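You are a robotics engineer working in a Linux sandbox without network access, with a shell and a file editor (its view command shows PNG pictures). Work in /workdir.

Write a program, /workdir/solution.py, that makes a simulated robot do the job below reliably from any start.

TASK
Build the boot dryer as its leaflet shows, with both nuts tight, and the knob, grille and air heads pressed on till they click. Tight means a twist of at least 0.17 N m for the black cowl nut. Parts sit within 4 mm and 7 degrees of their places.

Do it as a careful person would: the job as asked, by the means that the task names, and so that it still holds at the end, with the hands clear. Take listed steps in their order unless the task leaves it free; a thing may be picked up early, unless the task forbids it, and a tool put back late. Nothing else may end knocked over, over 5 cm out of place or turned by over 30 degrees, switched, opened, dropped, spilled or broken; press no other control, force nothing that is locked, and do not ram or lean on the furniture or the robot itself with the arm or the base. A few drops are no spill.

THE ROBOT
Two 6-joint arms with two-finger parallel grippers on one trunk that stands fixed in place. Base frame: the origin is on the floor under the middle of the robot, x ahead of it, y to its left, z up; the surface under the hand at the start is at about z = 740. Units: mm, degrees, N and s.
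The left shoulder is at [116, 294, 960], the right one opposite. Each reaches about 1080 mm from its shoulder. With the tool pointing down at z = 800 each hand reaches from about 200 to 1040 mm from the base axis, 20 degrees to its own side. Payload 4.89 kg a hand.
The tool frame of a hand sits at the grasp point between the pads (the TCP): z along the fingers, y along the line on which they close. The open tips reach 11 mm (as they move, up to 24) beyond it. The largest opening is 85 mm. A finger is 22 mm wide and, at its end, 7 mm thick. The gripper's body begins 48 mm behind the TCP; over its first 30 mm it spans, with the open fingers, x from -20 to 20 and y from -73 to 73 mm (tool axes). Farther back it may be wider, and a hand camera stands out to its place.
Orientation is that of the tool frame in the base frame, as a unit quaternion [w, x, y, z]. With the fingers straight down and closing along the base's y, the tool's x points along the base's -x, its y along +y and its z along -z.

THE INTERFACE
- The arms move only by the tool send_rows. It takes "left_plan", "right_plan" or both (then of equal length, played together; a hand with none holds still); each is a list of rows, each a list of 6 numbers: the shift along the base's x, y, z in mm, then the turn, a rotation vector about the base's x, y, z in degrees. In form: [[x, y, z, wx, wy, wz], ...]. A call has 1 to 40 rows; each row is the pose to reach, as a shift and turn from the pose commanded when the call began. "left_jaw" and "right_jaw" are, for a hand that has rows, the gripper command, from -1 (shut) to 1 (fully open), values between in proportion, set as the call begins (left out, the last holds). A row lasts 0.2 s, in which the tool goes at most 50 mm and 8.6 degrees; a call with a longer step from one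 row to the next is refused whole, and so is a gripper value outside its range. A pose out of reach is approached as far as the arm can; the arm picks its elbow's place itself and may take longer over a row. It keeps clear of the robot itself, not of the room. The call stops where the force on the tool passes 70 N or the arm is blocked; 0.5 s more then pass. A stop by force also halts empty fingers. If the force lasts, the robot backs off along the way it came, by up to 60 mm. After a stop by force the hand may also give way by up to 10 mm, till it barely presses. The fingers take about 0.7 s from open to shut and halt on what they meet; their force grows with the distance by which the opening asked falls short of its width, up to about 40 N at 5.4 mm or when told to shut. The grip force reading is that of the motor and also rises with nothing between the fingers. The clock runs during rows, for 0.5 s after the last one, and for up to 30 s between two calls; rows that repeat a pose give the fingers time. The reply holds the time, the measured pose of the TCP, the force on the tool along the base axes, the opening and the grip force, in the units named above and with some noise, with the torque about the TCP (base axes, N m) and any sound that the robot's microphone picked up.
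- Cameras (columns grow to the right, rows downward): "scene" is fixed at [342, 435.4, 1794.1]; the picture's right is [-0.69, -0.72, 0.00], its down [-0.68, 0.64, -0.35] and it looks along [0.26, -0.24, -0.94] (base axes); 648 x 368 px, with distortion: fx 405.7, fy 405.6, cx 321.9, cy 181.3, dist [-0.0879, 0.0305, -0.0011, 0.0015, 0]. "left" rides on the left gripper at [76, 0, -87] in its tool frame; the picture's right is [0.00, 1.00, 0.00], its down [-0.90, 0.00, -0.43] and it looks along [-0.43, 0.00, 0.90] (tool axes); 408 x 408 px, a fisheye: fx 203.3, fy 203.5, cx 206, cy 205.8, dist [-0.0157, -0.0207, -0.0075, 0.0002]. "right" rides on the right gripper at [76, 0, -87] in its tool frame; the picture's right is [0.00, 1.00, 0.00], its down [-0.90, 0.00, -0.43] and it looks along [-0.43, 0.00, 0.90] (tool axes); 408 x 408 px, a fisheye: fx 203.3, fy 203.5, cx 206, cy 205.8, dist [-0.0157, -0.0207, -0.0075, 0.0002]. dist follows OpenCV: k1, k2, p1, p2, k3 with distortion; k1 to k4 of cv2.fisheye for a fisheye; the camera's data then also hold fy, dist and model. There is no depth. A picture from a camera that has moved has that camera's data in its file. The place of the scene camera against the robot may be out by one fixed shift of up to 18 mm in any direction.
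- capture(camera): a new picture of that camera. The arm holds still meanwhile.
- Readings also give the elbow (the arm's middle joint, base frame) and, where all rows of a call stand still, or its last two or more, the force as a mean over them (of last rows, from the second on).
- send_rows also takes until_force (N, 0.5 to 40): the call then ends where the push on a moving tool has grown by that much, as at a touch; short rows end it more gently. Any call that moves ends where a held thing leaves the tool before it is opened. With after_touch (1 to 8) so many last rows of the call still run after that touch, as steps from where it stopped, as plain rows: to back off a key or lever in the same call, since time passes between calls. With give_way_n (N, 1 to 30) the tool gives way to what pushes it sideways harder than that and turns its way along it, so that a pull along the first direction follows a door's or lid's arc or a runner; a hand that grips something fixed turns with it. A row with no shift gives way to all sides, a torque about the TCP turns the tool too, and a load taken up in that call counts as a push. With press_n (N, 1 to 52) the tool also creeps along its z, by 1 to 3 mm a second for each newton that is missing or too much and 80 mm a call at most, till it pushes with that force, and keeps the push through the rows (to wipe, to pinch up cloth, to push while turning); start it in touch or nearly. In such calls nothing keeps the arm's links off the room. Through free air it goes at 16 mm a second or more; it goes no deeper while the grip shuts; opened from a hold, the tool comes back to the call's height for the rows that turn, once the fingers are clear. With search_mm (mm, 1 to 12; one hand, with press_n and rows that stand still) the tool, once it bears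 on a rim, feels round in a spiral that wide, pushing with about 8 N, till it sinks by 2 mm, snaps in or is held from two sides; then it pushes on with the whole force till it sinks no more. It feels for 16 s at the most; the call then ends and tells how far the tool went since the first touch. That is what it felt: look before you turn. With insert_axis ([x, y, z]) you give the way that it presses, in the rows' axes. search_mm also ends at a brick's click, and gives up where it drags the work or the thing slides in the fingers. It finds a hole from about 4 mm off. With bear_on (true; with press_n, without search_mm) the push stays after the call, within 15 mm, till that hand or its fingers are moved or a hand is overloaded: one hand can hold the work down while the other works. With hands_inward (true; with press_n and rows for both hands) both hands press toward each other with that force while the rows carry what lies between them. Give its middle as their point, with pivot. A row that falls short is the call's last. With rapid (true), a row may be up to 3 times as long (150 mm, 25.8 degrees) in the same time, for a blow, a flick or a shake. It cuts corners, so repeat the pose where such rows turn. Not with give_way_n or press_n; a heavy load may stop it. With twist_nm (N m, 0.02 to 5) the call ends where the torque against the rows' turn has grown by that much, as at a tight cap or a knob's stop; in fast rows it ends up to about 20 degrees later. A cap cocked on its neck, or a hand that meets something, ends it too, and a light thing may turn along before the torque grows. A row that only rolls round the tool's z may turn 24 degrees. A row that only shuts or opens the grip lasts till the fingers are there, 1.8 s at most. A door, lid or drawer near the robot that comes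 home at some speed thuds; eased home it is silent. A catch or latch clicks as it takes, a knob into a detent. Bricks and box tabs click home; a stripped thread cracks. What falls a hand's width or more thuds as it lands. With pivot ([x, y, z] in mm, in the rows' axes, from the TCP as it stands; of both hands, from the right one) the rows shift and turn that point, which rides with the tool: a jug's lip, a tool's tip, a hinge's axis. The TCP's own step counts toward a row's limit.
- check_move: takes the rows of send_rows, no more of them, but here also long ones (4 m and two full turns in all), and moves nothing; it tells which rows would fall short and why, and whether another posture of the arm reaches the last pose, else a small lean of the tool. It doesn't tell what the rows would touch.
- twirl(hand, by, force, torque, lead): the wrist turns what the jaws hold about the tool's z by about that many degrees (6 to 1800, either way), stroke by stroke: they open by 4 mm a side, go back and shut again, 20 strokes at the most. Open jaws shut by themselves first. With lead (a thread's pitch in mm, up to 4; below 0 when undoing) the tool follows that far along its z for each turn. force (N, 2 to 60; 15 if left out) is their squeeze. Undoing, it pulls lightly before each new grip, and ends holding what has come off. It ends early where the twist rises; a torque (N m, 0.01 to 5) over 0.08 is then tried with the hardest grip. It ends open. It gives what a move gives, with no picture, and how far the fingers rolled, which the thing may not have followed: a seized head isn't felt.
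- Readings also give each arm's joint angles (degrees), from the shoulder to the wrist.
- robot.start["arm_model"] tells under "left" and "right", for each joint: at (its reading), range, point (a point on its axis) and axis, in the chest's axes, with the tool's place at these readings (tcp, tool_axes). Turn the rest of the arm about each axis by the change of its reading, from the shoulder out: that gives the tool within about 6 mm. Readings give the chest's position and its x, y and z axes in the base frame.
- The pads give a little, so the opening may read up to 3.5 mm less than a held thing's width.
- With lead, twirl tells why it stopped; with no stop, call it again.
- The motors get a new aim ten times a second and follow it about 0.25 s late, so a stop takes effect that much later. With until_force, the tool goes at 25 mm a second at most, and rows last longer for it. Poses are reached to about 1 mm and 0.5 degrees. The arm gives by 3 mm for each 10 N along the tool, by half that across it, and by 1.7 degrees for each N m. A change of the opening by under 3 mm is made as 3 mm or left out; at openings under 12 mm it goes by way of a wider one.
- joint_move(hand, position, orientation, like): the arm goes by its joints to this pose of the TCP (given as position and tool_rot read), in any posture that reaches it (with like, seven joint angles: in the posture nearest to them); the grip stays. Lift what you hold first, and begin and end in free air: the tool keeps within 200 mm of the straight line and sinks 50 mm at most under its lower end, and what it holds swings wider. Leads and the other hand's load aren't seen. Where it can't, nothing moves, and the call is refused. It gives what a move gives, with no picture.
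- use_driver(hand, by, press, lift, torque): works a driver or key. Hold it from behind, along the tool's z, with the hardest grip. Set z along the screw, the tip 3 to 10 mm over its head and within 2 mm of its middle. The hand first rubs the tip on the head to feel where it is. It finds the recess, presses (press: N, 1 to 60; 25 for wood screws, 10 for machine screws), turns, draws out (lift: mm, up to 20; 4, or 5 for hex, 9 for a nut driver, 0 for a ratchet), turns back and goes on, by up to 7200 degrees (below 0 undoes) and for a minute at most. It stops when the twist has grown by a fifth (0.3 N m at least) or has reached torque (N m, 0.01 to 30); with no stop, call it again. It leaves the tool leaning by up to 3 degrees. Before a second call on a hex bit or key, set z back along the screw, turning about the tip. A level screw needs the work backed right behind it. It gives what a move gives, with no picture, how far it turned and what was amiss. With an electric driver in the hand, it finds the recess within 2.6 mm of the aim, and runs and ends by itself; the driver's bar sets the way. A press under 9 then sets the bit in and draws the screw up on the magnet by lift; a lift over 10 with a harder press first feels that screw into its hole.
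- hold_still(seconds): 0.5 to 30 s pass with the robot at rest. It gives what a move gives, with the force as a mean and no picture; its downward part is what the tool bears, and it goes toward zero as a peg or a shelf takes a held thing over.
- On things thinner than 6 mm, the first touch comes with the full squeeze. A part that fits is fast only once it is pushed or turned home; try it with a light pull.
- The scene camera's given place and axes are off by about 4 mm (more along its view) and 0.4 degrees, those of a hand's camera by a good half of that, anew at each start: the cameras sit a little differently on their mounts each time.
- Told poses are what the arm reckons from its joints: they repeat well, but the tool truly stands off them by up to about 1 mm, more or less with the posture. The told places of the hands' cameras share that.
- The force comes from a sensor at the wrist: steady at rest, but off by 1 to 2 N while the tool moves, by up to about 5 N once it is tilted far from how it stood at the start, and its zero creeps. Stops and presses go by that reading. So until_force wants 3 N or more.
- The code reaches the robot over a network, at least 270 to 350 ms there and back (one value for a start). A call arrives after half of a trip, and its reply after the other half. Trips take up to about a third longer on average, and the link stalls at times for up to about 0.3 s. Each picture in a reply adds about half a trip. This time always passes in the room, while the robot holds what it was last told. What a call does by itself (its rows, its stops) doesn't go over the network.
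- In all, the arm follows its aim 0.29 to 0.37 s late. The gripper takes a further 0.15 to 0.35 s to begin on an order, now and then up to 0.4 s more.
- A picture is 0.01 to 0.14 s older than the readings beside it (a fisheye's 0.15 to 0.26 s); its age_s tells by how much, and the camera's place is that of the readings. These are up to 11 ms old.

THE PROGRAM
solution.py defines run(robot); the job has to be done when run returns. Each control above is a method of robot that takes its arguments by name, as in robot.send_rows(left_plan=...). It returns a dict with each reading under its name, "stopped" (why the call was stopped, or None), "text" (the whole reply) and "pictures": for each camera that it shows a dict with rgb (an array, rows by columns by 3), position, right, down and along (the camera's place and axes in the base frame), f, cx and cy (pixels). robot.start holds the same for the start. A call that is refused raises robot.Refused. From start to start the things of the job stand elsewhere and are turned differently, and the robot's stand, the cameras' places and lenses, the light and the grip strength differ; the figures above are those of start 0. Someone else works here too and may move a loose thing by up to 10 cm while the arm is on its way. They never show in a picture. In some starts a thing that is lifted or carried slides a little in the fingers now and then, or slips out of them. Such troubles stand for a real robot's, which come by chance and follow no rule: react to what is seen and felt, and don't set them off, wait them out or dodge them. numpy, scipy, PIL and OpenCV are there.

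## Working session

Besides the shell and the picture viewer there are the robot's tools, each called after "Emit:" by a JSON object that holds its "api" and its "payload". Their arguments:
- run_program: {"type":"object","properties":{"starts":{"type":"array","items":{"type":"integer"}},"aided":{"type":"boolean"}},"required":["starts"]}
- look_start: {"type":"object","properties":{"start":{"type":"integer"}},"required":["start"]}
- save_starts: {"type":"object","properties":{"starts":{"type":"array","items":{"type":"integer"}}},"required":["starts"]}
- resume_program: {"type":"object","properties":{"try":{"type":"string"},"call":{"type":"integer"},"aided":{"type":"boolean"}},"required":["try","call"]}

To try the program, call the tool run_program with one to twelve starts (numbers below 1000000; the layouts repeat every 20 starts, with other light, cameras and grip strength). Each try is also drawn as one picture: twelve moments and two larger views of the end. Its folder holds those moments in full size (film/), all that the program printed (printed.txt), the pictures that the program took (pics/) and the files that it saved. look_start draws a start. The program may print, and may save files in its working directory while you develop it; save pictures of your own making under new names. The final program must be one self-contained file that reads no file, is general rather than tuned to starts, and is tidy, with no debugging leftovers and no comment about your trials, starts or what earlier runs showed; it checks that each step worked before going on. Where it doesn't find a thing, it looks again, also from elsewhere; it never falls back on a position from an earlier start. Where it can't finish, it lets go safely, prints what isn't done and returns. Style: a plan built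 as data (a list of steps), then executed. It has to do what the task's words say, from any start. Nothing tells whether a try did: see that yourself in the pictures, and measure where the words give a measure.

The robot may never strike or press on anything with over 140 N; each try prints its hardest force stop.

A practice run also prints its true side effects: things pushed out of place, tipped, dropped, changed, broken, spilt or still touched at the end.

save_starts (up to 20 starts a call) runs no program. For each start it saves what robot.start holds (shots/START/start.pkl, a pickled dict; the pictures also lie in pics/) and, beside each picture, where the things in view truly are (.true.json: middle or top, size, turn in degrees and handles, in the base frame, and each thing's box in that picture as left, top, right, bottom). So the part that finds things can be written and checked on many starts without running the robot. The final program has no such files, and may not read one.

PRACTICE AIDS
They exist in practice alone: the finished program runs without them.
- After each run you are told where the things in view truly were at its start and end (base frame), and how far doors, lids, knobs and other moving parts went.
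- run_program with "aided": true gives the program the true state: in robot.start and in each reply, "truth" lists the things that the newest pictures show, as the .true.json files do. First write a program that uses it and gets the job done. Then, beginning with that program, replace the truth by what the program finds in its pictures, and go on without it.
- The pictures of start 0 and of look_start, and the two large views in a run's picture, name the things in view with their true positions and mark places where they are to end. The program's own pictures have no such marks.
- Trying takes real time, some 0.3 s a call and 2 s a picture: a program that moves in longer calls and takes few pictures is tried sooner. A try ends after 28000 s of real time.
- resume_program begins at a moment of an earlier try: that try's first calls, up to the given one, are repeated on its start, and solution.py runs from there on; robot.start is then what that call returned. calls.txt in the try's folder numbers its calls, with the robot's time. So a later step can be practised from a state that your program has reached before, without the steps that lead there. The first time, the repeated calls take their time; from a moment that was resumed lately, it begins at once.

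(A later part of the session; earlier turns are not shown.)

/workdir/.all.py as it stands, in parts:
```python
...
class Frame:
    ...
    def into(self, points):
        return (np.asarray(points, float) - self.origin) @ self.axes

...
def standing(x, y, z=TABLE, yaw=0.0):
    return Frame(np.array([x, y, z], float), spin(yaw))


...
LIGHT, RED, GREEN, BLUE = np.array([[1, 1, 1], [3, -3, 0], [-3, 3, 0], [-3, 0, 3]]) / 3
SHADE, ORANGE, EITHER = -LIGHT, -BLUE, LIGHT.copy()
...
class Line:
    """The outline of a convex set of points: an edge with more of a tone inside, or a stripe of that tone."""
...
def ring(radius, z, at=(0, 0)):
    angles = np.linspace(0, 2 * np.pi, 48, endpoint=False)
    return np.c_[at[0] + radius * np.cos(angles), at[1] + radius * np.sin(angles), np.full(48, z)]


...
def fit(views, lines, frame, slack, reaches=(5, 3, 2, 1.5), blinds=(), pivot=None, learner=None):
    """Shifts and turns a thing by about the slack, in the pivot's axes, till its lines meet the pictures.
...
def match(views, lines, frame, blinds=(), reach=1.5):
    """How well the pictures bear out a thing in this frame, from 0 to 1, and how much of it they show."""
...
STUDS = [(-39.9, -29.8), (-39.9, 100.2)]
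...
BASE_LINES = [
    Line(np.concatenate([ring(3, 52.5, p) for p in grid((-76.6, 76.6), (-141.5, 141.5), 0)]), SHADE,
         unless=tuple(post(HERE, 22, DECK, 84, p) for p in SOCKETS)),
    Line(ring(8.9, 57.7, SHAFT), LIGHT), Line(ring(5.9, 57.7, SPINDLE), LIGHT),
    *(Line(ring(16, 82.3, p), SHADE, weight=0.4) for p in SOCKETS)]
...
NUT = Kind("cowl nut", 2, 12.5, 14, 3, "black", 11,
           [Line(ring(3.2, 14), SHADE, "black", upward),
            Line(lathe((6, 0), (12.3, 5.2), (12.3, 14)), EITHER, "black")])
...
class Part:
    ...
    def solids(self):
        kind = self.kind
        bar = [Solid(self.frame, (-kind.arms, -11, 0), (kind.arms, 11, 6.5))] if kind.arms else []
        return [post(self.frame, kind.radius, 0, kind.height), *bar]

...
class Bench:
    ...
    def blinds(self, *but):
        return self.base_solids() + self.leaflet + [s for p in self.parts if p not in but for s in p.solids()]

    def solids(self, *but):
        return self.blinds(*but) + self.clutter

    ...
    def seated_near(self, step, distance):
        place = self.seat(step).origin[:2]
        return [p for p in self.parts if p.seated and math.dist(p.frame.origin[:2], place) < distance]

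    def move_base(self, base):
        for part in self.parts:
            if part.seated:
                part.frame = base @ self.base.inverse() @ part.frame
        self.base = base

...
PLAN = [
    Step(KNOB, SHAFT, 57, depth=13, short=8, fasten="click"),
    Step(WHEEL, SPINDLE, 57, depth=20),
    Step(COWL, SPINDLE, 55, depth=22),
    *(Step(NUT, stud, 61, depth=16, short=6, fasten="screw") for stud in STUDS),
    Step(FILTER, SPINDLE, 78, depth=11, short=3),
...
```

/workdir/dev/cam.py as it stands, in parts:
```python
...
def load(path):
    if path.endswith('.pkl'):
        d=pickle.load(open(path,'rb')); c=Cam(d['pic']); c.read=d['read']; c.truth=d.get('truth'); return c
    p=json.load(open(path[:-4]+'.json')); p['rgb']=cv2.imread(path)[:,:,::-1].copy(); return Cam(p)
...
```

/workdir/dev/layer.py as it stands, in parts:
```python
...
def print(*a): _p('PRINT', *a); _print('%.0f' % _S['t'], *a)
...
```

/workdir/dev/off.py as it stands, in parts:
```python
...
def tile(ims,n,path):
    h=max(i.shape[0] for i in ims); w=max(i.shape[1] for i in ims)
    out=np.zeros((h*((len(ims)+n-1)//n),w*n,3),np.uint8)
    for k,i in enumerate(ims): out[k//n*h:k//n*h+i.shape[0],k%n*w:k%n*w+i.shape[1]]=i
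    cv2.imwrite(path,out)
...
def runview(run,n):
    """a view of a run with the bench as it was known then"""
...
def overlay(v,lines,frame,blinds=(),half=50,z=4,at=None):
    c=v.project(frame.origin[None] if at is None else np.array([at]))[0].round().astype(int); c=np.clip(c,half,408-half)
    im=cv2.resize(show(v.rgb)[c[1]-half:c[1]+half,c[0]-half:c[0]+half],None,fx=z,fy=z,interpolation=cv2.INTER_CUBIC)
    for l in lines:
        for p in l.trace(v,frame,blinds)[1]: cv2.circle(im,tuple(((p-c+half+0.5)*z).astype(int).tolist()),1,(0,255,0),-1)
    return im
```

```bash
cd /workdir && for k in 1 4 5 6 7 8 9 10; do echo == $k; grep -E "inspect|load v|PRINT|GONE|JUMP|FOUND|twist" runs/014_start$k/log.txt | cut -c1-150 | head -22; done
```

```text
== 1
    60 #38   load v11 pinch [0.  0.2 0.3] turn [-0.  -0.1 -0. ] m 0.87/0.57 true [ 0.1 -0.8  0.5] t0
    74 #46   inspect 1.1 true [0.1 0.7 0.3] t0
    93 #57   load v15 pinch [ 0.6  0.5 -0.4] turn [ 0.   0.6 -0. ] m 0.88/0.79 true [ 0.2 -0.2 -0.2] t0
   103 #63   inspect 2.2 true [0.3 0.2 0.3] t0
   122 #74   load v19 pinch [ 0.1  0.6 -0.5] turn [-0.  -0.6  0.6] m 0.75/0.55 true [-0.2  0.1 -0.8] t0
   132 #80   inspect 0.8 true [0.5 0.3 0.3] t0
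   152 #91   load v23 pinch [0.1 0.1 0.7] turn [-0.   0.3  0. ] m 0.79/0.79 
   316 #98     twirl hand=left by=1800 lead=1.0 torque=0.25 z 825.7 F [0.1, 0.7, -0.9] Mz -0.04 gap 36.0 | the twist at the wrist rose to the torque a
   319 #100      twist_n=0.2 z 825.8 F [-0.5, 1.4, -0.4] Mz -0.27 gap 24.0 | stopped in row 3 (left hand): the torque grew by the amount asked | None 
   323 #103 PRINT trouble: the cowl nut is not seen on its place
   353 #120   load v28 pinch [ 0.1 -0.1  0.2] turn [0.  0.2 0. ] m 0.64/0.79 
   377 #135   load v31 pinch [-0.2 -0.2 -0.2] turn [-0.   0.4  0. ] m 0.98/0.78 
   392 #140 PRINT trouble: the cowl nut did not go on
   397 #145   load v32 pinch [ 0.1 -0.2  0.4] turn [0.  0.3 0. ] m 0.98/0.78 
   412 #150 PRINT trouble: the cowl nut did not go on
== 4
    60 #38   load v11 pinch [0.1 0.2 0.1] turn [-0.  0.  0.] m 0.90/0.57 true [ 0.1 -1.8  0.3] t0
    74 #46   inspect 0.6 true [ 0.4 -0.5  0.1] t0
    93 #57   load v15 pinch [ 0.4  0.4 -0.7] turn [-0.   0.8 -0. ] m 0.96/0.79 true [ 0.6 -1.2 -0.7] t0
   104 #63   inspect 0.2 true [ 1.  -1.3  0.1] t0
   122 #74   load v19 pinch [ 0.6  0.7 -0.7] turn [-0.1 -0.   0.4] m 0.91/0.54 true [ 0.1 -0.7 -0.5] t0
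   133 #80   inspect -1.1 true [ 0.6 -2.3  0.1] t0
   150 #91   load v23 pinch [-0.4  0.1 -0.5] turn [ 0.   0.2 -0. ] m 0.78/0.78 
   319 #98     twirl hand=left by=1800 lead=1.0 torque=0.25 z 829.4 F [0.0, 0.6, -0.4] Mz -0.01 gap 36.5 | the twist at the wrist rose to the torque a
   322 #100      twist_n=0.2 z 829.5 F [0.4, 0.6, -0.1] Mz -0.24 gap 24.0 | stopped in row 3 (left hand): the torque grew by the amount asked | None 
   326 #103 PRINT trouble: the cowl nut is not seen on its place
   353 #119   load v28 pinch [-0.3  0.1 -1.1] turn [ 0.  -0.3 -0. ] m 0.75/0.78 
   367 #124 PRINT trouble: the cowl nut did not go on
   372 #129   load v29 pinch [ 0.1 -0.  -0.1] turn [ 0.  -0.2 -0. ] m 0.76/0.78 
   386 #134 PRINT trouble: the cowl nut did not go on
== 5
    59 #38   load v11 pinch [-0.   0.2 -0.1] turn [-0. -0.  0.] m 0.90/0.59 true [-0.  -0.4  0.4] t0
    73 #46   inspect 0.6 true [0.6 0.7 0.2] t0
    92 #57   load v15 pinch [ 0.4  0.4 -0.5] turn [0.  0.6 0. ] m 0.75/0.79 true [ 0.6  0.1 -0.2] t0
   105 #64   inspect -0.2 true [0.6 0.  0.2] t0
   123 #75   load v19 pinch [0.8 1.  4.8] turn [-0.1 -0.4  0.6] m 0.89/0.54 true [ 0.8  0.5 -1.1] t2
   134 #81   inspect -0.3 true [ 1.6 -0.2  0.2] t0
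   152 #92   load v23 pinch [-0.2  0.1  0.4] turn [ 0.   0.4 -0. ] m 0.81/0.80 
   319 #99     twirl hand=left by=1800 lead=1.0 torque=0.25 z 830.0 F [0.0, -0.2, 1.1] Mz -0.01 gap 37.2 | the twist at the wrist rose to the torque a
   322 #101      twist_n=0.2 z 830.0 F [0.3, 0.1, 0.7] Mz -0.24 gap 24.1 | stopped in row 3 (left hand): the torque grew by the amount asked | None 
   325 #104   inspect 2.5 
   331 #108   JUMP v25 cedar cartridge [511.6 409.5 740. ] [509.6 405.4 740. ] true [0.4 1.6 0. ] t0
   346 #116   load v27 pinch [ 0.1  0.1 -0.8] turn [0.  0.1 0. ] m 0.98/0.80 
   369 #131   load v30 pinch [-0.1  0.  -0.8] turn [-0.  -0.4  0. ] m 0.88/0.80 
   545 #138     twirl hand=left by=1800 lead=1.0 torque=0.25 z 830.7 F [-0.3, 0.0, 0.9] Mz 0.0 gap 37.2 | the twist at the wrist rose to the torque as
   548 #140      twist_n=0.2 z 830.7 F [-1.1, 0.4, 1.3] Mz -0.18 gap 24.1 | stopped in row 3 (left hand): the torque grew by the amount asked | None 
   552 #143 PRINT trouble: the cowl nut is not seen on its place
   566 #152 PRINT trouble: no cowl nut is in sight
   573 #159 PRINT trouble: no cowl nut is in sight
== 6
    47 #31   GONE v9 cedar cartridge [764.1 390.  740. ] true [-0.1  0.   0. ] t0
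    58 #38   FOUND v11 cedar cartridge [764.1 389.4 740. ] tilt 0 true [-0.1  0.6  0. ] t0
    76 #48   load v14 pinch [-0.2  0.1 -0. ] turn [-0.  -0.2  0. ] m 0.93/0.57 true [-0.8  0.3  0.2] t0
    91 #56   inspect 1.0 true [0.5 0.2 0.1] t0
   109 #67   load v18 pinch [ 0.4  0.3 -0.6] turn [-0.   0.6 -0. ] m 0.95/0.79 true [-0.7  0.1 -0.9] t0
   120 #73   inspect 2.3 true [ 0.5 -0.1  0.1] t0
   139 #84   load v22 pinch [ 0.6  0.6 -0. ] turn [-0.  -0.5  0.2] m 0.91/0.53 true [ 0.3  0.5 -0.5] t0
   150 #90   inspect 0.4 true [ 0.2 -0.4  0.1] t0
   169 #101   load v26 pinch [-0.2  0.1 -0.2] turn [-0.   0.2 -0. ] m 0.70/0.80 
   334 #108     twirl hand=left by=1800 lead=1.0 torque=0.25 z 831.4 F [0.4, 0.1, 0.1] Mz 0.01 gap 37.2 | the twist at the wrist rose to the torque as
   337 #110      twist_n=0.2 z 831.4 F [0.3, -0.1, 0.1] Mz -0.15 gap 23.9 | stopped in row 3 (left hand): the torque grew by the amount asked | None 
   340 #113   inspect 2.8 
   365 #125   load v30 pinch [ 0.1 -0.1 -0.6] turn [ 0.   0.3 -0. ] m 0.68/0.80 
   389 #140   load v33 pinch [-0.4  0.  -0. ] turn [0.  0.4 0. ] m 0.98/0.79 
   565 #147     twirl hand=left by=1800 lead=1.0 torque=0.25 z 826.4 F [1.0, 0.0, 0.6] Mz 0.03 gap 37.2 | the twist at the wrist rose to the torque as
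   568 #149      twist_n=0.2 z 826.4 F [0.7, 0.2, 1.1] Mz -0.22 gap 23.9 | stopped in row 3 (left hand): the torque grew by the amount asked | None 
   571 #152 PRINT trouble: the cowl nut is not seen on its place
   585 #161 PRINT trouble: no cowl nut is in sight
   592 #168 PRINT trouble: no cowl nut is in sight
== 7
    58 #38   load v11 pinch [-0.   0.2 -0.2] turn [-0. -0. -0.] m 0.89/0.52 true [ 1.2 -0.2 -0.2] t0
    72 #46   inspect 1.2 true [1.7 0.8 0.1] t0
    90 #57   load v15 pinch [ 0.5  0.5 -0.6] turn [ 0.   0.9 -0. ] m 0.84/0.79 true [ 0.7 -0.1 -0.7] t0
   101 #63   inspect 1.3 true [1.5 1.1 0.1] t0
   120 #74   load v19 pinch [-0.2  0.6 -0.6] turn [-0.1 -0.4 -0.4] m 0.92/0.54 true [ 1.2  0.3 -0.5] t0
   131 #80   inspect 1.1 true [1.2 1.4 0.1] t0
   149 #91   load v23 pinch [-0.6  0.2 -0.6] turn [0.  0.5 0. ] m 0.90/0.78 
   316 #98     twirl hand=left by=1800 lead=1.0 torque=0.25 z 830.4 F [0.8, 0.7, 0.0] Mz 0.03 gap 37.2 | the twist at the wrist rose to the torque ask
   319 #100      twist_n=0.2 z 830.4 F [2.3, 0.4, 0.1] Mz -0.2 gap 23.9 | stopped in row 3 (left hand): the torque grew by the amount asked | None 
   322 #103 PRINT trouble: the cowl nut is not seen on its place
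   350 #119   load v28 pinch [ 0.1 -0.1 -0.3] turn [-0.   0.4 -0. ] m 0.99/0.77 
   364 #124 PRINT trouble: the cowl nut did not go on
   369 #129   load v29 pinch [-0.  -0.2 -0.1] turn [-0.   0.4  0. ] m 0.97/0.77 
   383 #134 PRINT trouble: the cowl nut did not go on
== 8
    57 #38   load v11 pinch [0.1 0.2 0.6] turn [-0. -0. -0.] m 0.96/0.56 true [ 0.5 -1.4  0.5] t0
    71 #46   inspect 0.6 true [ 1.  -0.   0.8] t0
    92 #58   load v15 pinch [-0.1  0.4 -0.7] turn [-0.   0.7 -0. ] m 0.85/0.79 true [ 0.5  0.1 -1.4] t0
   103 #64   inspect 1.7 true [ 0.2 -0.6  0.8] t0
   120 #75   load v19 pinch [-0.1  0.7 -0.4] turn [-0.1 -0.5  0.3] m 0.92/0.54 true [ 1.2 -0.8 -0. ] t1
   130 #81   inspect 0.2 true [ 2.  -1.   0.8] t0
   151 #93   load v23 pinch [-0.3  0.2  0.5] turn [ 0.   0.5 -0. ] m 0.91/0.79 
   323 #101     twirl hand=left by=1800 lead=1.0 torque=0.25 z 828.4 F [-0.2, 0.0, -0.1] Mz -0.01 gap 37.3 | the twist at the wrist rose to the torque
   326 #103      twist_n=0.2 z 828.4 F [0.5, 0.0, 0.1] Mz -0.25 gap 23.9 | stopped in row 3 (left hand): the torque grew by the amount asked | None 
   329 #106 PRINT trouble: the cowl nut is not seen on its place
   357 #123   load v28 pinch [-0.   0.2 -0.7] turn [-0.  -0.3  0. ] m 0.91/0.79 
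   380 #138   load v31 pinch [-0.4  0.1 -0. ] turn [0.  0.1 0. ] m 0.72/0.79 
   394 #143 PRINT trouble: the cowl nut did not go on
   399 #148   load v32 pinch [-0.4  0.1  0.2] turn [ 0.  -0.2  0. ] m 0.84/0.79 
   413 #153 PRINT trouble: the cowl nut did not go on
== 9
    59 #38   load v11 pinch [-0.3  0.2 -0.2] turn [-0.  -0.1  0. ] m 0.92/0.58 true [ 0.2 -0.7 -0.3] t0
    74 #46   inspect -0.1 true [0.4 0.5 0.1] t0
    92 #57   load v15 pinch [ 0.3  0.4 -0.2] turn [-0.   0.4 -0. ] m 0.88/0.79 true [1.  0.1 0.1] t1
   103 #63   inspect -0.0 true [ 0.6 -0.   0.1] t0
   122 #74   load v19 pinch [ 0.4  0.6 -0.2] turn [-0.1 -0.1  0.2] m 0.93/0.53 true [ 0.2 -0.3  0.3] t1
   133 #80   inspect 0.5 true [0.7 0.1 0.1] t0
   153 #91   load v23 pinch [-0.4  0.1 -0.7] turn [ 0.   0.2 -0. ] m 0.89/0.79 
   322 #98     twirl hand=left by=1800 lead=1.0 torque=0.25 z 828.2 F [0.0, 0.2, -0.5] Mz -0.02 gap 37.2 | the twist at the wrist rose to the torque a
   325 #100      twist_n=0.2 z 828.2 F [1.3, 0.8, -0.3] Mz -0.17 gap 24.1 | stopped in row 3 (left hand): the torque grew by the amount asked | None 
   329 #103 PRINT trouble: the cowl nut is not seen on its place
   362 #120   load v28 pinch [ 0.1  0.  -1.5] turn [-0.  -1.1 -0. ] m 0.92/0.78 
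   387 #135   load v31 pinch [-0.7  0.1 -1.2] turn [ 0.  -0.2  0. ] m 0.88/0.79 
   400 #140 PRINT trouble: the cowl nut did not go on
   406 #145   load v32 pinch [-0.1 -0.   0.9] turn [-0.   0.4  0. ] m 0.91/0.79 
   420 #150 PRINT trouble: the cowl nut did not go on
== 10
    64 #39   load v11 pinch [ 0.4  0.1 -0.5] turn [-0.  -0.8 -0. ] m 0.95/0.55 true [ 1.2  1.4 -0.8] t0
    87 #54   load v14 pinch [-0.5  0.1 -2.2] turn [-0.  -0.3 -0. ] m 0.95/0.54 true [ 0.1 -0.5  1.3] t0
    98 #61   inspect 2.0 true [0.8 1.1 1.1] t0
   110 #67   inspect 0.2 true [0.8 1.1 0.1] t0
   125 #77 PRINT trouble: the fan wheel slipped out of the fingers
   133 #83   FOUND v19 fan wheel [ 612.4 -167.9  740. ] tilt 0 true [0.6 0.9 0. ] t0
   151 #93   load v22 pinch [-1.  -0.2 -0.3] turn [-0. -1. -0.] m 0.78/0.79 true [-1.   1.  -0.5] t0
   163 #100   inspect 0.5 true [1.  0.9 0.1] t0
   181 #111   load v26 pinch [ 0.   0.1 -0.4] turn [-0.   1.2 -0.1] m 0.72/0.53 true [ 0.9  1.6 -0. ] t0
   191 #117   inspect 0.9 true [0.5 2.  0.1] t0
   207 #128   load v30 pinch [-0.1 -0.  -0.5] turn [0.  0.5 0. ] m 0.91/0.79 
   380 #136     twirl hand=left by=1800 lead=1.0 torque=0.25 z 830.0 F [1.0, 0.9, 0.4] Mz 0.0 gap 37.2 | the twist at the wrist rose to the torque ask
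   383 #138      twist_n=0.2 z 830.1 F [1.6, 0.3, 0.5] Mz -0.1 gap 24.0 | stopped in row 3 (left hand): the torque grew by the amount asked | None 
   386 #141 PRINT trouble: the cowl nut is not seen on its place
   417 #158   load v35 pinch [-0.9 -0.2 -3.3] turn [ 0.  -0.1 -0. ] m 0.64/0.78 
   441 #173   load v38 pinch [-0.9 -0.1 -2.1] turn [-0.  -0.1 -0. ] m 0.91/0.78 
   458 #178 PRINT trouble: the cowl nut did not go on
   463 #183   load v39 pinch [-0.1 -0.1  0.4] turn [-0.   0.1  0. ] m 0.89/0.78 
   476 #188 PRINT trouble: the cowl nut did not go on
```

```bash
cd /workdir && cat > dev/t30.py <<'E'
from off import *
ims=[]
for run,n,s in (('014_start10',31,0),('014_start1',24,0),('014_start4',24,0),('014_start5',24,0),('014_start5',31,1),('014_start6',27,0),('014_start6',34,1),('014_start7',24,0),('014_start8',24,0),('014_start9',24,0)):
    v=runview(run,n); b=v.bench
    base=fit([v],BASE_LINES,b.base,(1,1,0,0,0,.3),(3,2,1.5),[s for p in b.parts for s in p.solids()]); b.move_base(base)
    f=b.base@standing(*STUDS[s],61); st=PLAN[3+s]; bl=b.blinds(*b.seated_near(st,20))
    print(run,n,[np.round(match([v],[l],f,bl),2).tolist() for l in NUT.lines], np.round(match([v],[Line(NUT.lines[1].points,EITHER)],f,bl),2)); ims.append(overlay(v,NUT.lines,f,bl,35,4))
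tile(ims,5,'/workdir/pics/m.png')
E
cd dev && OMP_NUM_THREADS=1 python t30.py
```

```text
014_start10 31 [[0.0, 0.67], [0.47, 1.0]] [0.47 1.  ]
014_start1 24 [[0.0, 0.67], [0.4, 1.0]] [0.4 1. ]
014_start4 24 [[0.0, 0.67], [0.38, 1.0]] [0.38 1.  ]
014_start5 24 [[0.0, 0.67], [0.52, 1.0]] [0.52 1.  ]
014_start5 31 [[0.0, 0.67], [0.59, 1.0]] [0.59 1.  ]
014_start6 27 [[0.0, 0.67], [0.48, 1.0]] [0.48 1.  ]
014_start6 34 [[0.05, 0.67], [0.5, 1.0]] [0.5 1. ]
014_start7 24 [[0.01, 0.67], [0.57, 1.0]] [0.6 1. ]
014_start8 24 [[0.15, 0.67], [0.52, 1.0]] [0.52 1.  ]
014_start9 24 [[0.11, 0.67], [0.51, 1.0]] [0.58 1.  ]
```

View /workdir/pics/m.png

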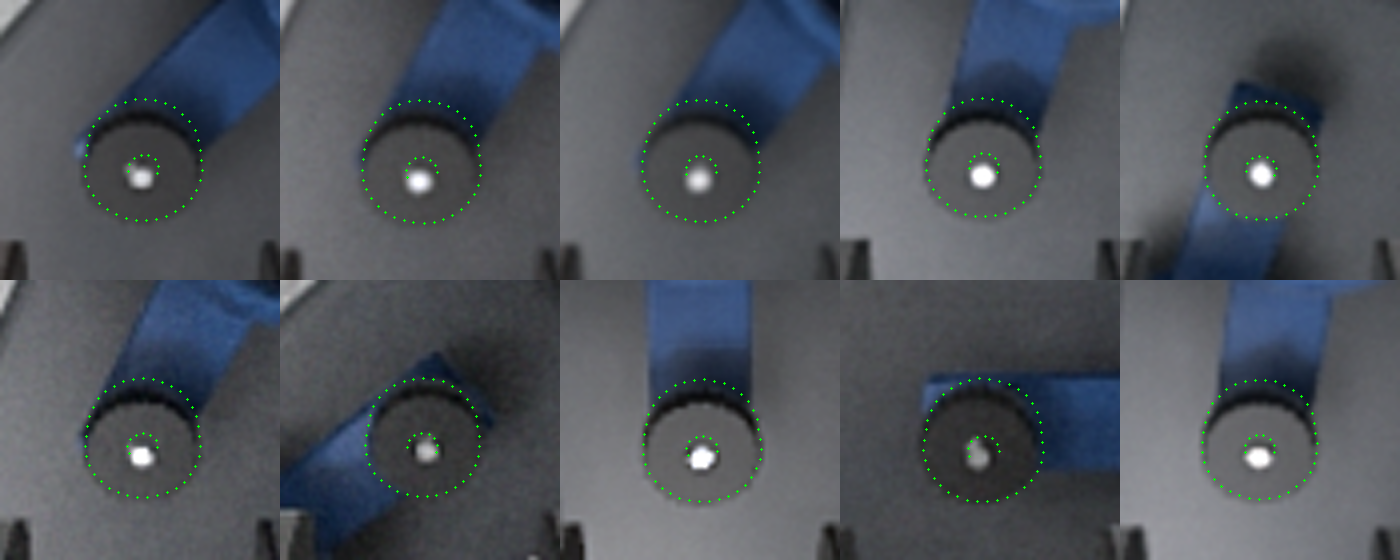

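```bash
cd /workdir && cat > dev/t30.py <<'E'
from off import *
import itertools
L=[Line(ring(12.3,14),LIGHT,None,sideways),Line(ring(3,14.5),EITHER,None,upward),Line(ring(3.2,14),SHADE,"black",upward),NUT.lines[1]]
for run,n,s in (('014_start10',31,0),('014_start1',24,0),('014_start4',24,0),('014_start5',24,0),('014_start5',31,1),('014_start6',27,0),('014_start6',34,1),('014_start7',24,0),('014_start8',24,0),('014_start9',24,0)):
    v=runview(run,n); b=v.bench
    base=fit([v],BASE_LINES,b.base,(1,1,0,0,0,.3),(3,2,1.5),[s for p in b.parts for s in p.solids()]); b.move_base(base)
    f=b.base@standing(*STUDS[s],61); st=PLAN[3+s]; bl=b.blinds(*b.seated_near(st,20))
    g=fit([v],L[:1],f,(.1,.1,3,0,0,0),blinds=bl)
    print(run,n,[np.round(match([v],[l],f,bl),2).tolist() for l in L], round(f.into(g.origin)[2],1))
for run in ('014_start10','014_start1','014_start4','014_start5','014_start6','014_start7'):
    for n in range(20,36):
        try: v=runview(run,n)
        except FileNotFoundError: break
        a=v.arm
        if a.load and a.load.kind is NUT:
            f=fit([v],NUT.lines,v.tool@a.load.frame,(1,1,2,0,0,0)); print('hand',run,n,[np.round(match([v],[l],f),2).tolist() for l in L])
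E
cd dev && OMP_NUM_THREADS=1 python t30.py; cut -c1-170 ../runs/013_start2/log.txt | sed -n '/STEP 5/,$p' | grep -v "lower err" | grep -v "until_f=5" | head -90
```

```text
014_start10 31 [[0.0, 0.34], [0.28, 0.58], [0.0, 0.67], [0.47, 1.0]] 5.2
014_start1 24 [[0.01, 0.34], [0.08, 0.58], [0.0, 0.67], [0.4, 1.0]] 5.0
014_start4 24 [[0.0, 0.34], [0.01, 0.58], [0.0, 0.67], [0.38, 1.0]] 5.4
014_start5 24 [[0.0, 0.35], [0.13, 0.58], [0.0, 0.67], [0.52, 1.0]] 5.2
014_start5 31 [[0.36, 0.35], [0.02, 0.58], [0.0, 0.67], [0.59, 1.0]] 3.2
014_start6 27 [[0.01, 0.35], [0.06, 0.58], [0.0, 0.67], [0.48, 1.0]] 5.2
014_start6 34 [[0.5, 0.35], [0.2, 0.58], [0.05, 0.67], [0.5, 1.0]] 2.2
014_start7 24 [[0.0, 0.34], [0.03, 0.58], [0.01, 0.67], [0.57, 1.0]] 4.7
014_start8 24 [[0.25, 0.37], [0.52, 0.58], [0.15, 0.67], [0.52, 1.0]] 2.2
014_start9 24 [[0.0, 0.38], [0.42, 0.67], [0.11, 0.67], [0.51, 1.0]] 5.1
hand 014_start10 30 [[0.21, 0.35], [0.98, 1.0], [0.98, 1.0], [0.74, 0.59]]
hand 014_start10 35 [[0.04, 0.32], [0.44, 1.0], [0.45, 1.0], [0.96, 0.54]]
hand 014_start1 23 [[0.07, 0.33], [0.98, 1.0], [0.96, 1.0], [0.66, 0.59]]
hand 014_start1 28 [[0.0, 0.27], [0.76, 1.0], [0.43, 1.0], [0.97, 0.58]]
hand 014_start1 31 [[0.28, 0.35], [0.97, 1.0], [0.98, 1.0], [0.95, 0.57]]
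hand 014_start1 32 [[0.22, 0.36], [0.97, 1.0], [0.97, 1.0], [0.95, 0.59]]
hand 014_start4 23 [[0.03, 0.36], [0.96, 1.0], [0.97, 1.0], [0.64, 0.57]]
hand 014_start4 28 [[0.0, 0.33], [0.61, 1.0], [0.81, 1.0], [0.62, 0.61]]
hand 014_start4 29 [[0.02, 0.36], [0.67, 1.0], [0.84, 1.0], [0.62, 0.57]]
hand 014_start5 23 [[0.08, 0.34], [0.98, 1.0], [0.98, 1.0], [0.71, 0.61]]
hand 014_start5 27 [[0.33, 0.36], [0.98, 1.0], [0.98, 1.0], [0.96, 0.59]]
hand 014_start5 30 [[0.74, 0.34], [0.92, 1.0], [0.98, 1.0], [0.67, 0.59]]
hand 014_start6 26 [[0.25, 0.36], [0.92, 1.0], [0.89, 1.0], [0.8, 0.59]]
hand 014_start6 30 [[0.0, 0.28], [0.82, 1.0], [0.48, 1.0], [0.97, 0.59]]
hand 014_start6 33 [[0.43, 0.36], [0.92, 1.0], [0.98, 1.0], [0.94, 0.59]]
hand 014_start7 23 [[0.33, 0.36], [0.97, 1.0], [0.98, 1.0], [0.8, 0.59]]
hand 014_start7 28 [[0.3, 0.33], [0.95, 1.0], [0.98, 1.0], [0.96, 0.55]]
hand 014_start7 29 [[0.29, 0.35], [0.96, 1.0], [0.98, 1.0], [0.96, 0.55]]
   533 #129 STEP 5 dust filter
   545 #136     send_rows {'until_force': 5} z 770.1 F [0.2, -0.2, 0.5] Mz -0.02 gap 53.3 | None | None 
   548 #137   pick True dust filter [370.9 206.4 740. ] tilt 0 hand [370.6 207.1 770.2 -44.9   0.2  -0.1] gap 40.3 true-est [-0.9  1.6  0. ] tilt 0
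   551 #140   load v33 pinch [-0.9  0.3  0.3] turn [-0.1  0.2  0. ] m 0.81/0.65 true-est [-1.5  1.4  1.2] tilt 0
   551 #140   locate v33 [-1.1  0.3  0. ] tilt 0.0 m 0.96/0.59
   555 #142     send_rows {'until_force': 6} z 857.4 F [0.6, -0.1, 0.1] Mz -0.03 gap 40.3 | stopped in row 8 (left hand): touch | None 
   558 #143     send_rows {'press_n': 8, 'search_mm': 4, 'insert_axis': [0, 0, -1]} z 851.4 F [0.2, 0.5, 1.7] Mz -0.02 gap 40.3 | stopped in row 2 (left hand): it sank an
   558 #143   inserted [ 0.6 -0.8  3.2  0.  -0.1 -0.2] yaw -45
   561 #146   locate v34 [-1.2 -0.1  0. ] tilt 0.0 m 0.96/0.58
   561 #146   inspect 0.29569204959204853 true-est [-1.6  0.8  0.3] tilt 0
   561 #146 STEP 6 fan grille
   574 #153     send_rows {'until_force': 5} z 763.7 F [-0.1, 0.0, 0.7] Mz -0.03 gap 69.8 | None | None 
   576 #154   pick True fan grille [ 401.4 -164.7  740. ] tilt 0 hand [ 401.4 -165.3  763.8  -44.9    0.1   -0. ] gap 57.2 true-est [-1.4  0.7  0. ] tilt 0
   581 #157   load v37 pinch [-0.1  1.  -1.8] turn [0.  1.6 0. ] m 0.84/0.97 true-est [-1.1 -0.4 -1.2] tilt 0
   581 #157   locate v37 [-0.9  0.3  0. ] tilt 0.0 m 0.96/0.57
   586 #159     send_rows {'until_force': 6} z 846.1 F [-0.1, -0.1, 1.7] Mz -0.02 gap 57.2 | stopped in row 10 (left hand): touch | None 
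   586 #159   inserted [0.6 0.1 3.4 0.1 0.3 0.1] yaw -45
   588 #160     send_rows {'until_force': 28} z 842.3 F [-1.5, -0.2, 19.9] Mz -0.11 gap 56.9 | None | snap 
   594 #164   locate v38 [-1.1  0.1  0. ] tilt 0.0 m 0.96/0.65
   594 #164   inspect 2.20721941536749 true-est [-1.6  0.8  0.3] tilt 0
   594 #164 STEP 7 cedar cartridge
   606 #171     send_rows {'until_force': 5} z 795.5 F [-0.4, -0.1, 0.6] Mz -0.02 gap 31.7 | None | None 
   607 #172   pick True cedar cartridge [345.7 300.  740. ] tilt 0 hand [346.1 299.6 795.6 -45.   -0.4  -0.1] gap 19.4 true-est [-1.7  1.   0. ] tilt 1
   612 #175   load v41 pinch [-0.   0.2 -0.4] turn [-0.1  0.5 -0. ] m 0.80/0.51 true-est [-1.6  0.8 -0.4] tilt 1
   612 #175   locate v41 [-0.7  0.1  0. ] tilt 0.0 m 0.97/0.67
   619 #177     send_rows {'until_force': 6} z 850.3 F [0.5, 0.0, 1.4] Mz -0.03 gap 19.4 | stopped in row 19 (left hand): touch | None 
   619 #177   inserted [ 0.4 -0.4  0.4 -0.  -0.  -0.2] yaw -45
   622 #180   locate v42 [-0.4  0.2  0. ] tilt 0.0 m 0.96/0.60
   622 #180   inspect 0.47587521036882663 true-est [-1.2  0.9  0.3] tilt 0
   622 #180 STEP 8 cedar cartridge
   635 #187     send_rows {'until_force': 5} z 796.0 F [-0.2, -0.1, 0.4] Mz -0.04 gap 32.4 | None | None 
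   636 #188   pick True cedar cartridge [769.5 386.2 740. ] tilt 0 hand [769.6 385.9 796.1 -45.1  -0.3   0.1] gap 20.2 true-est [-1.5  0.8  0. ] tilt 1
   640 #191   load v45 pinch [ 0.   0.2 -0.2] turn [-0.1  0.4 -0. ] m 0.88/0.54 true-est [-1.6  1.   0.2] tilt 1
   640 #191   locate v45 [-0.8  0.1  0. ] tilt 0.0 m 0.97/0.76
   647 #193     send_rows {'until_force': 6} z 851.2 F [0.6, -0.5, 0.7] Mz -0.01 gap 20.2 | stopped in row 19 (left hand): touch | None 
   647 #193   inserted [ 0.2  0.1  0.6 -0.  -0.1 -0.1] yaw -45
   650 #196   locate v46 [-0.5  0.1  0. ] tilt 0.0 m 0.96/0.67
   650 #196   inspect 0.4621791909244166 true-est [-2.2  0.   0.3] tilt 0
   650 #196 STEP 9 cedar cartridge
   662 #203     send_rows {'until_force': 5} z 796.5 F [-0.5, -0.1, 0.7] Mz -0.01 gap 32.4 | None | None 
   664 #204   pick True cedar cartridge [525.3 -52.5 740. ] tilt 0 hand [525.3 -53.  796.8 -44.9   0.    0.4] gap 19.4 true-est [-1.3  0.5  0. ] tilt 0
   668 #207   load v49 pinch [-0.1  0.2 -0.5] turn [-0.1  0.1  0. ] m 0.86/0.50 true-est [-1.5  1.2 -0.6] tilt 0
   668 #207   locate v49 [-1.   0.4  0. ] tilt 0.0 m 0.97/0.67
   674 #209     send_rows {'until_force': 6} z 851.8 F [0.0, 0.0, 0.6] Mz -0.02 gap 19.4 | stopped in row 19 (left hand): touch | None 
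   674 #209   inserted [ 0.4 -0.3  0.8  0.   0.2 -0. ] yaw -45
   678 #212   locate v50 [-0.8  0.3  0. ] tilt 0.0 m 0.96/0.69
   678 #212   inspect 0.025096813184518396 true-est [-1.3  1.2  0.3] tilt 0
   678 #212 STEP 10 cedar cartridge
   690 #219     send_rows {'until_force': 5} z 795.4 F [-0.3, -0.2, 0.5] Mz -0.01 gap 32.4 | None | None 
   692 #220   pick True cedar cartridge [634.9 -68.9 740. ] tilt 0 hand [634.8 -68.9 795.6 -75.4  -0.    0.2] gap 20.2 true-est [-0.9  0.9  0. ] tilt 1
   696 #223   load v53 pinch [ 0.1  0.1 -0.2] turn [-0.   0.5 -0. ] m 0.85/0.51 true-est [-0.4  0.9 -0.9] tilt 1
   696 #223   locate v53 [-1.5  1.2  0. ] tilt 0.0 m 0.93/0.45
   702 #225     send_rows {'until_force': 6} z 854.7 F [-0.1, -0.1, -0.3] Mz -0.02 gap 20.2 | stopped in row 17 (left hand): touch | None 
   720 #226     send_rows {'press_n': 8, 'search_mm': 4, 'insert_axis': [0, 0, -1]} z 847.7 F [-2.6, 0.5, 5.9] Mz -0.06 gap 20.2 | None | None {'the left tool went since 
   720 #226   inserted [ 0.1  3.4 -2.3 -0.4  0.1  0.4] yaw -75
   724 #229   locate v54 [-1.4  1.3  0. ] tilt 0.0 m 0.93/0.54
   724 #229   inspect 1.4049493053481683 true-est [-2.4  1.3  0.3] tilt 0
   724 #229 STEP 11 short air tube
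   735 #236     send_rows {'until_force': 5} z 825.0 F [0.4, -0.4, 0.5] Mz -0.03 gap 42.5 | None | None 
   737 #237   pick True short air tube [606.5 354.6 740. ] tilt 0 hand [606.6 354.9 825.2 -75.   -0.    0.2] gap 29.2 true-est [-0.5  0.4  0. ] tilt 0
   741 #240   load v57 pinch [-0.5  0.5 -0.3] turn [-0.1  0.4 -0. ] m 0.78/0.65 true-est [-0.7  0.9 -0.7] tilt 0
   741 #240   locate v57 [-1.   0.3  0. ] tilt 0.0 m 0.97/0.58
   748 #242     send_rows {'until_force': 6} z 886.5 F [0.1, -0.9, 1.0] Mz 0.0 gap 29.2 | stopped in row 22 (left hand): touch | None 
   748 #242   inserted [ 0.3 -0.2  0.9 -0.  -0.   0.1] yaw -75
   752 #245   locate v58 [-0.8  0.   0. ] tilt 0.0 m 0.97/0.63
   752 #245   inspect 0.884435521086516 true-est [-1.2  0.9  0.3] tilt 0
   752 #245 STEP 12 short air tube
   762 #251     send_rows {'until_force': 5} z 824.8 F [-0.2, -0.6, 0.4] Mz 0.0 gap 42.1 | None | None 
   765 #252   pick True short air tube [ 598.3 -122.7  740. ] tilt 0 hand [ 598.3 -122.6  825.   -75.    -0.2   -0. ] gap 29.9 true-est [-0.3  0.7  0. ] tilt 0
   770 #255   load v61 pinch [ 0.1  0.5 -0.7] turn [-0.   0.3 -0. ] m 0.79/0.67 true-est [-1.1  1.  -1. ] tilt 0
   770 #255   locate v61 [-1.1  0.4  0. ] tilt 0.0 m 0.97/0.66
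   777 #257     send_rows {'until_force': 6} z 886.1 F [0.3, -0.5, 0.5] Mz -0.01 gap 29.9 | stopped in row 22 (left hand): touch | None 
   777 #257   inserted [ 0.6 -0.1  1.1 -0.  -0.3 -0.2] yaw -75
   780 #260   locate v62 [-1.3  0.2  0. ] tilt 0.0 m 0.97/0.77
   780 #260   inspect 1.2687553026541991 true-est [-1.2  1.   0.3] tilt 0
   780 #260 STEP 13 long air tube
   793 #267     send_rows {'until_force': 5} z 875.4 F [0.2, -0.2, 0.2] Mz 0.0 gap 41.8 | None | None 
   794 #268   pick True long air tube [ 712.9 -133.   740. ] tilt 0 hand [ 713.1 -132.9  875.5  -75.3    0.1    0.2] gap 29.9 true-est [-0.9  1.   0. ] tilt 1
   801 #272   load v65 pinch [ 0.4  0.4 -1.2] turn [ 0.1  0.3 -0. ] m 0.75/0.69 true-est [-0.7  0.9 -0.8] tilt 1
   801 #272   locate v65 [-1.7  0.6  0. ] tilt 0.0 m 0.95/0.41
   808 #274     send_rows {'until_force': 6} z 936.6 F [1.1, -0.2, 0.6] Mz -0.01 gap 29.9 | stopped in row 21 (left hand): touch | None 
   808 #274   inserted [ 0.5  0.1  1.6  0.  -0.   0.1] yaw -75
   811 #277   locate v66 [-1.5  0.2  0. ] tilt 0.0 m 0.96/0.48
   811 #277   inspect 1.3176272280356898 true-est [-2.3  0.2  0.3] tilt 0
   811 #277 STEP 14 long air tube
   824 #283     send_rows {'until_force': 5} z 877.7 F [-0.4, -0.1, -1.5] Mz -0.04 gap 41.8 | None | None 
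   826 #284   pick True long air tube [477.2 518.9 740. ] tilt 0 hand [478.4 513.1 877.9 -74.8  21.6   5.6] gap 29.2 true-est [-1.2  1.1  0. ] tilt 0
   831 #287   load v69 pinch [0.3 0.4 0.4] turn [0.2 0.4 0. ] m 0.73/0.50 true-est [-1.1  0.4 -0.1] tilt 0
   831 #287   locate v69 [-1.6  1.   0. ] tilt 0.0 m 0.92/0.22
   838 #289     send_rows {'until_force': 6} z 939.1 F [-0.2, -0.2, -0.9] Mz -0.02 gap 29.2 | stopped in row 21 (left hand): touch | None 
```

```bash
cd /workdir && sed -i 's/^L=.*/L=[Line(ring(r,14),LIGHT,None,sideways) for r in (10,10.5,11,11.5)]+[Line(ring(r,16),LIGHT,None,upward) for r in (2.2,2.6)]/; s/g=fit(\[v\],L\[:1\]/g=fit([v],L[1:2]/' dev/t30.py && cd dev && OMP_NUM_THREADS=1 python t30.py | sed 's/, [01]\.[0-9]*\]/]/g'
```

```text
014_start10 31 [[0.92], [0.94], [0.67], [0.29], [0.56], [0.47]] 1.1
014_start1 24 [[0.92], [0.93], [0.62], [0.23], [0.55], [0.51]] 1.2
014_start4 24 [[0.94], [0.92], [0.59], [0.19], [0.56], [0.5]] 1.3
014_start5 24 [[0.95], [0.95], [0.78], [0.31], [0.64], [0.55]] 0.8
014_start5 31 [[0.6], [0.93], [0.94], [0.95], [0.96], [0.71]] -1.2
014_start6 27 [[0.93], [0.95], [0.75], [0.31], [0.64], [0.49]] 0.7
014_start6 34 [[0.43], [0.69], [0.89], [0.87], [0.75], [0.55]] -1.4
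014_start7 24 [[0.93], [0.95], [0.88], [0.46], [0.73], [0.56]] 0.4
014_start8 24 [[0.56], [0.74], [0.71], [0.55], [0.46], [0.47]] -0.1
014_start9 24 [[0.94], [0.95], [0.79], [0.39], [0.67], [0.51]] 0.8
hand 014_start10 30 [[0.04], [0.55], [0.93], [0.95], [0.0], [0.0]]
hand 014_start10 35 [[0.0], [0.01], [0.07], [0.06], [0.0], [0.0]]
hand 014_start1 23 [[0.0], [0.05], [0.07], [0.09], [0.0], [0.0]]
hand 014_start1 28 [[0.0], [0.0], [0.0], [0.0], [0.0], [0.0]]
hand 014_start1 31 [[0.0], [0.15], [0.45], [0.5], [0.0], [0.0]]
hand 014_start1 32 [[0.01], [0.23], [0.51], [0.52], [0.0], [0.0]]
hand 014_start4 23 [[0.0], [0.01], [0.03], [0.03], [0.0], [0.0]]
hand 014_start4 28 [[0.0], [0.02], [0.04], [0.04], [0.0], [0.0]]
hand 014_start4 29 [[0.0], [0.01], [0.05], [0.05], [0.0], [0.0]]
hand 014_start5 23 [[0.0], [0.02], [0.05], [0.06], [0.0], [0.0]]
hand 014_start5 27 [[0.0], [0.45], [0.94], [0.94], [0.0], [0.0]]
hand 014_start5 30 [[0.0], [0.12], [0.78], [0.95], [0.0], [0.0]]
hand 014_start6 26 [[0.0], [0.02], [0.1], [0.17], [0.0], [0.0]]
hand 014_start6 30 [[0.0], [0.02], [0.02], [0.02], [0.0], [0.01]]
hand 014_start6 33 [[0.01], [0.1], [0.43], [0.52], [0.0], [0.0]]
hand 014_start7 23 [[0.0], [0.01], [0.08], [0.11], [0.0], [0.0]]
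hand 014_start7 28 [[0.0], [0.15], [0.55], [0.58], [0.0], [0.0]]
hand 014_start7 29 [[0.0], [0.19], [0.54], [0.61], [0.0], [0.0]]
```

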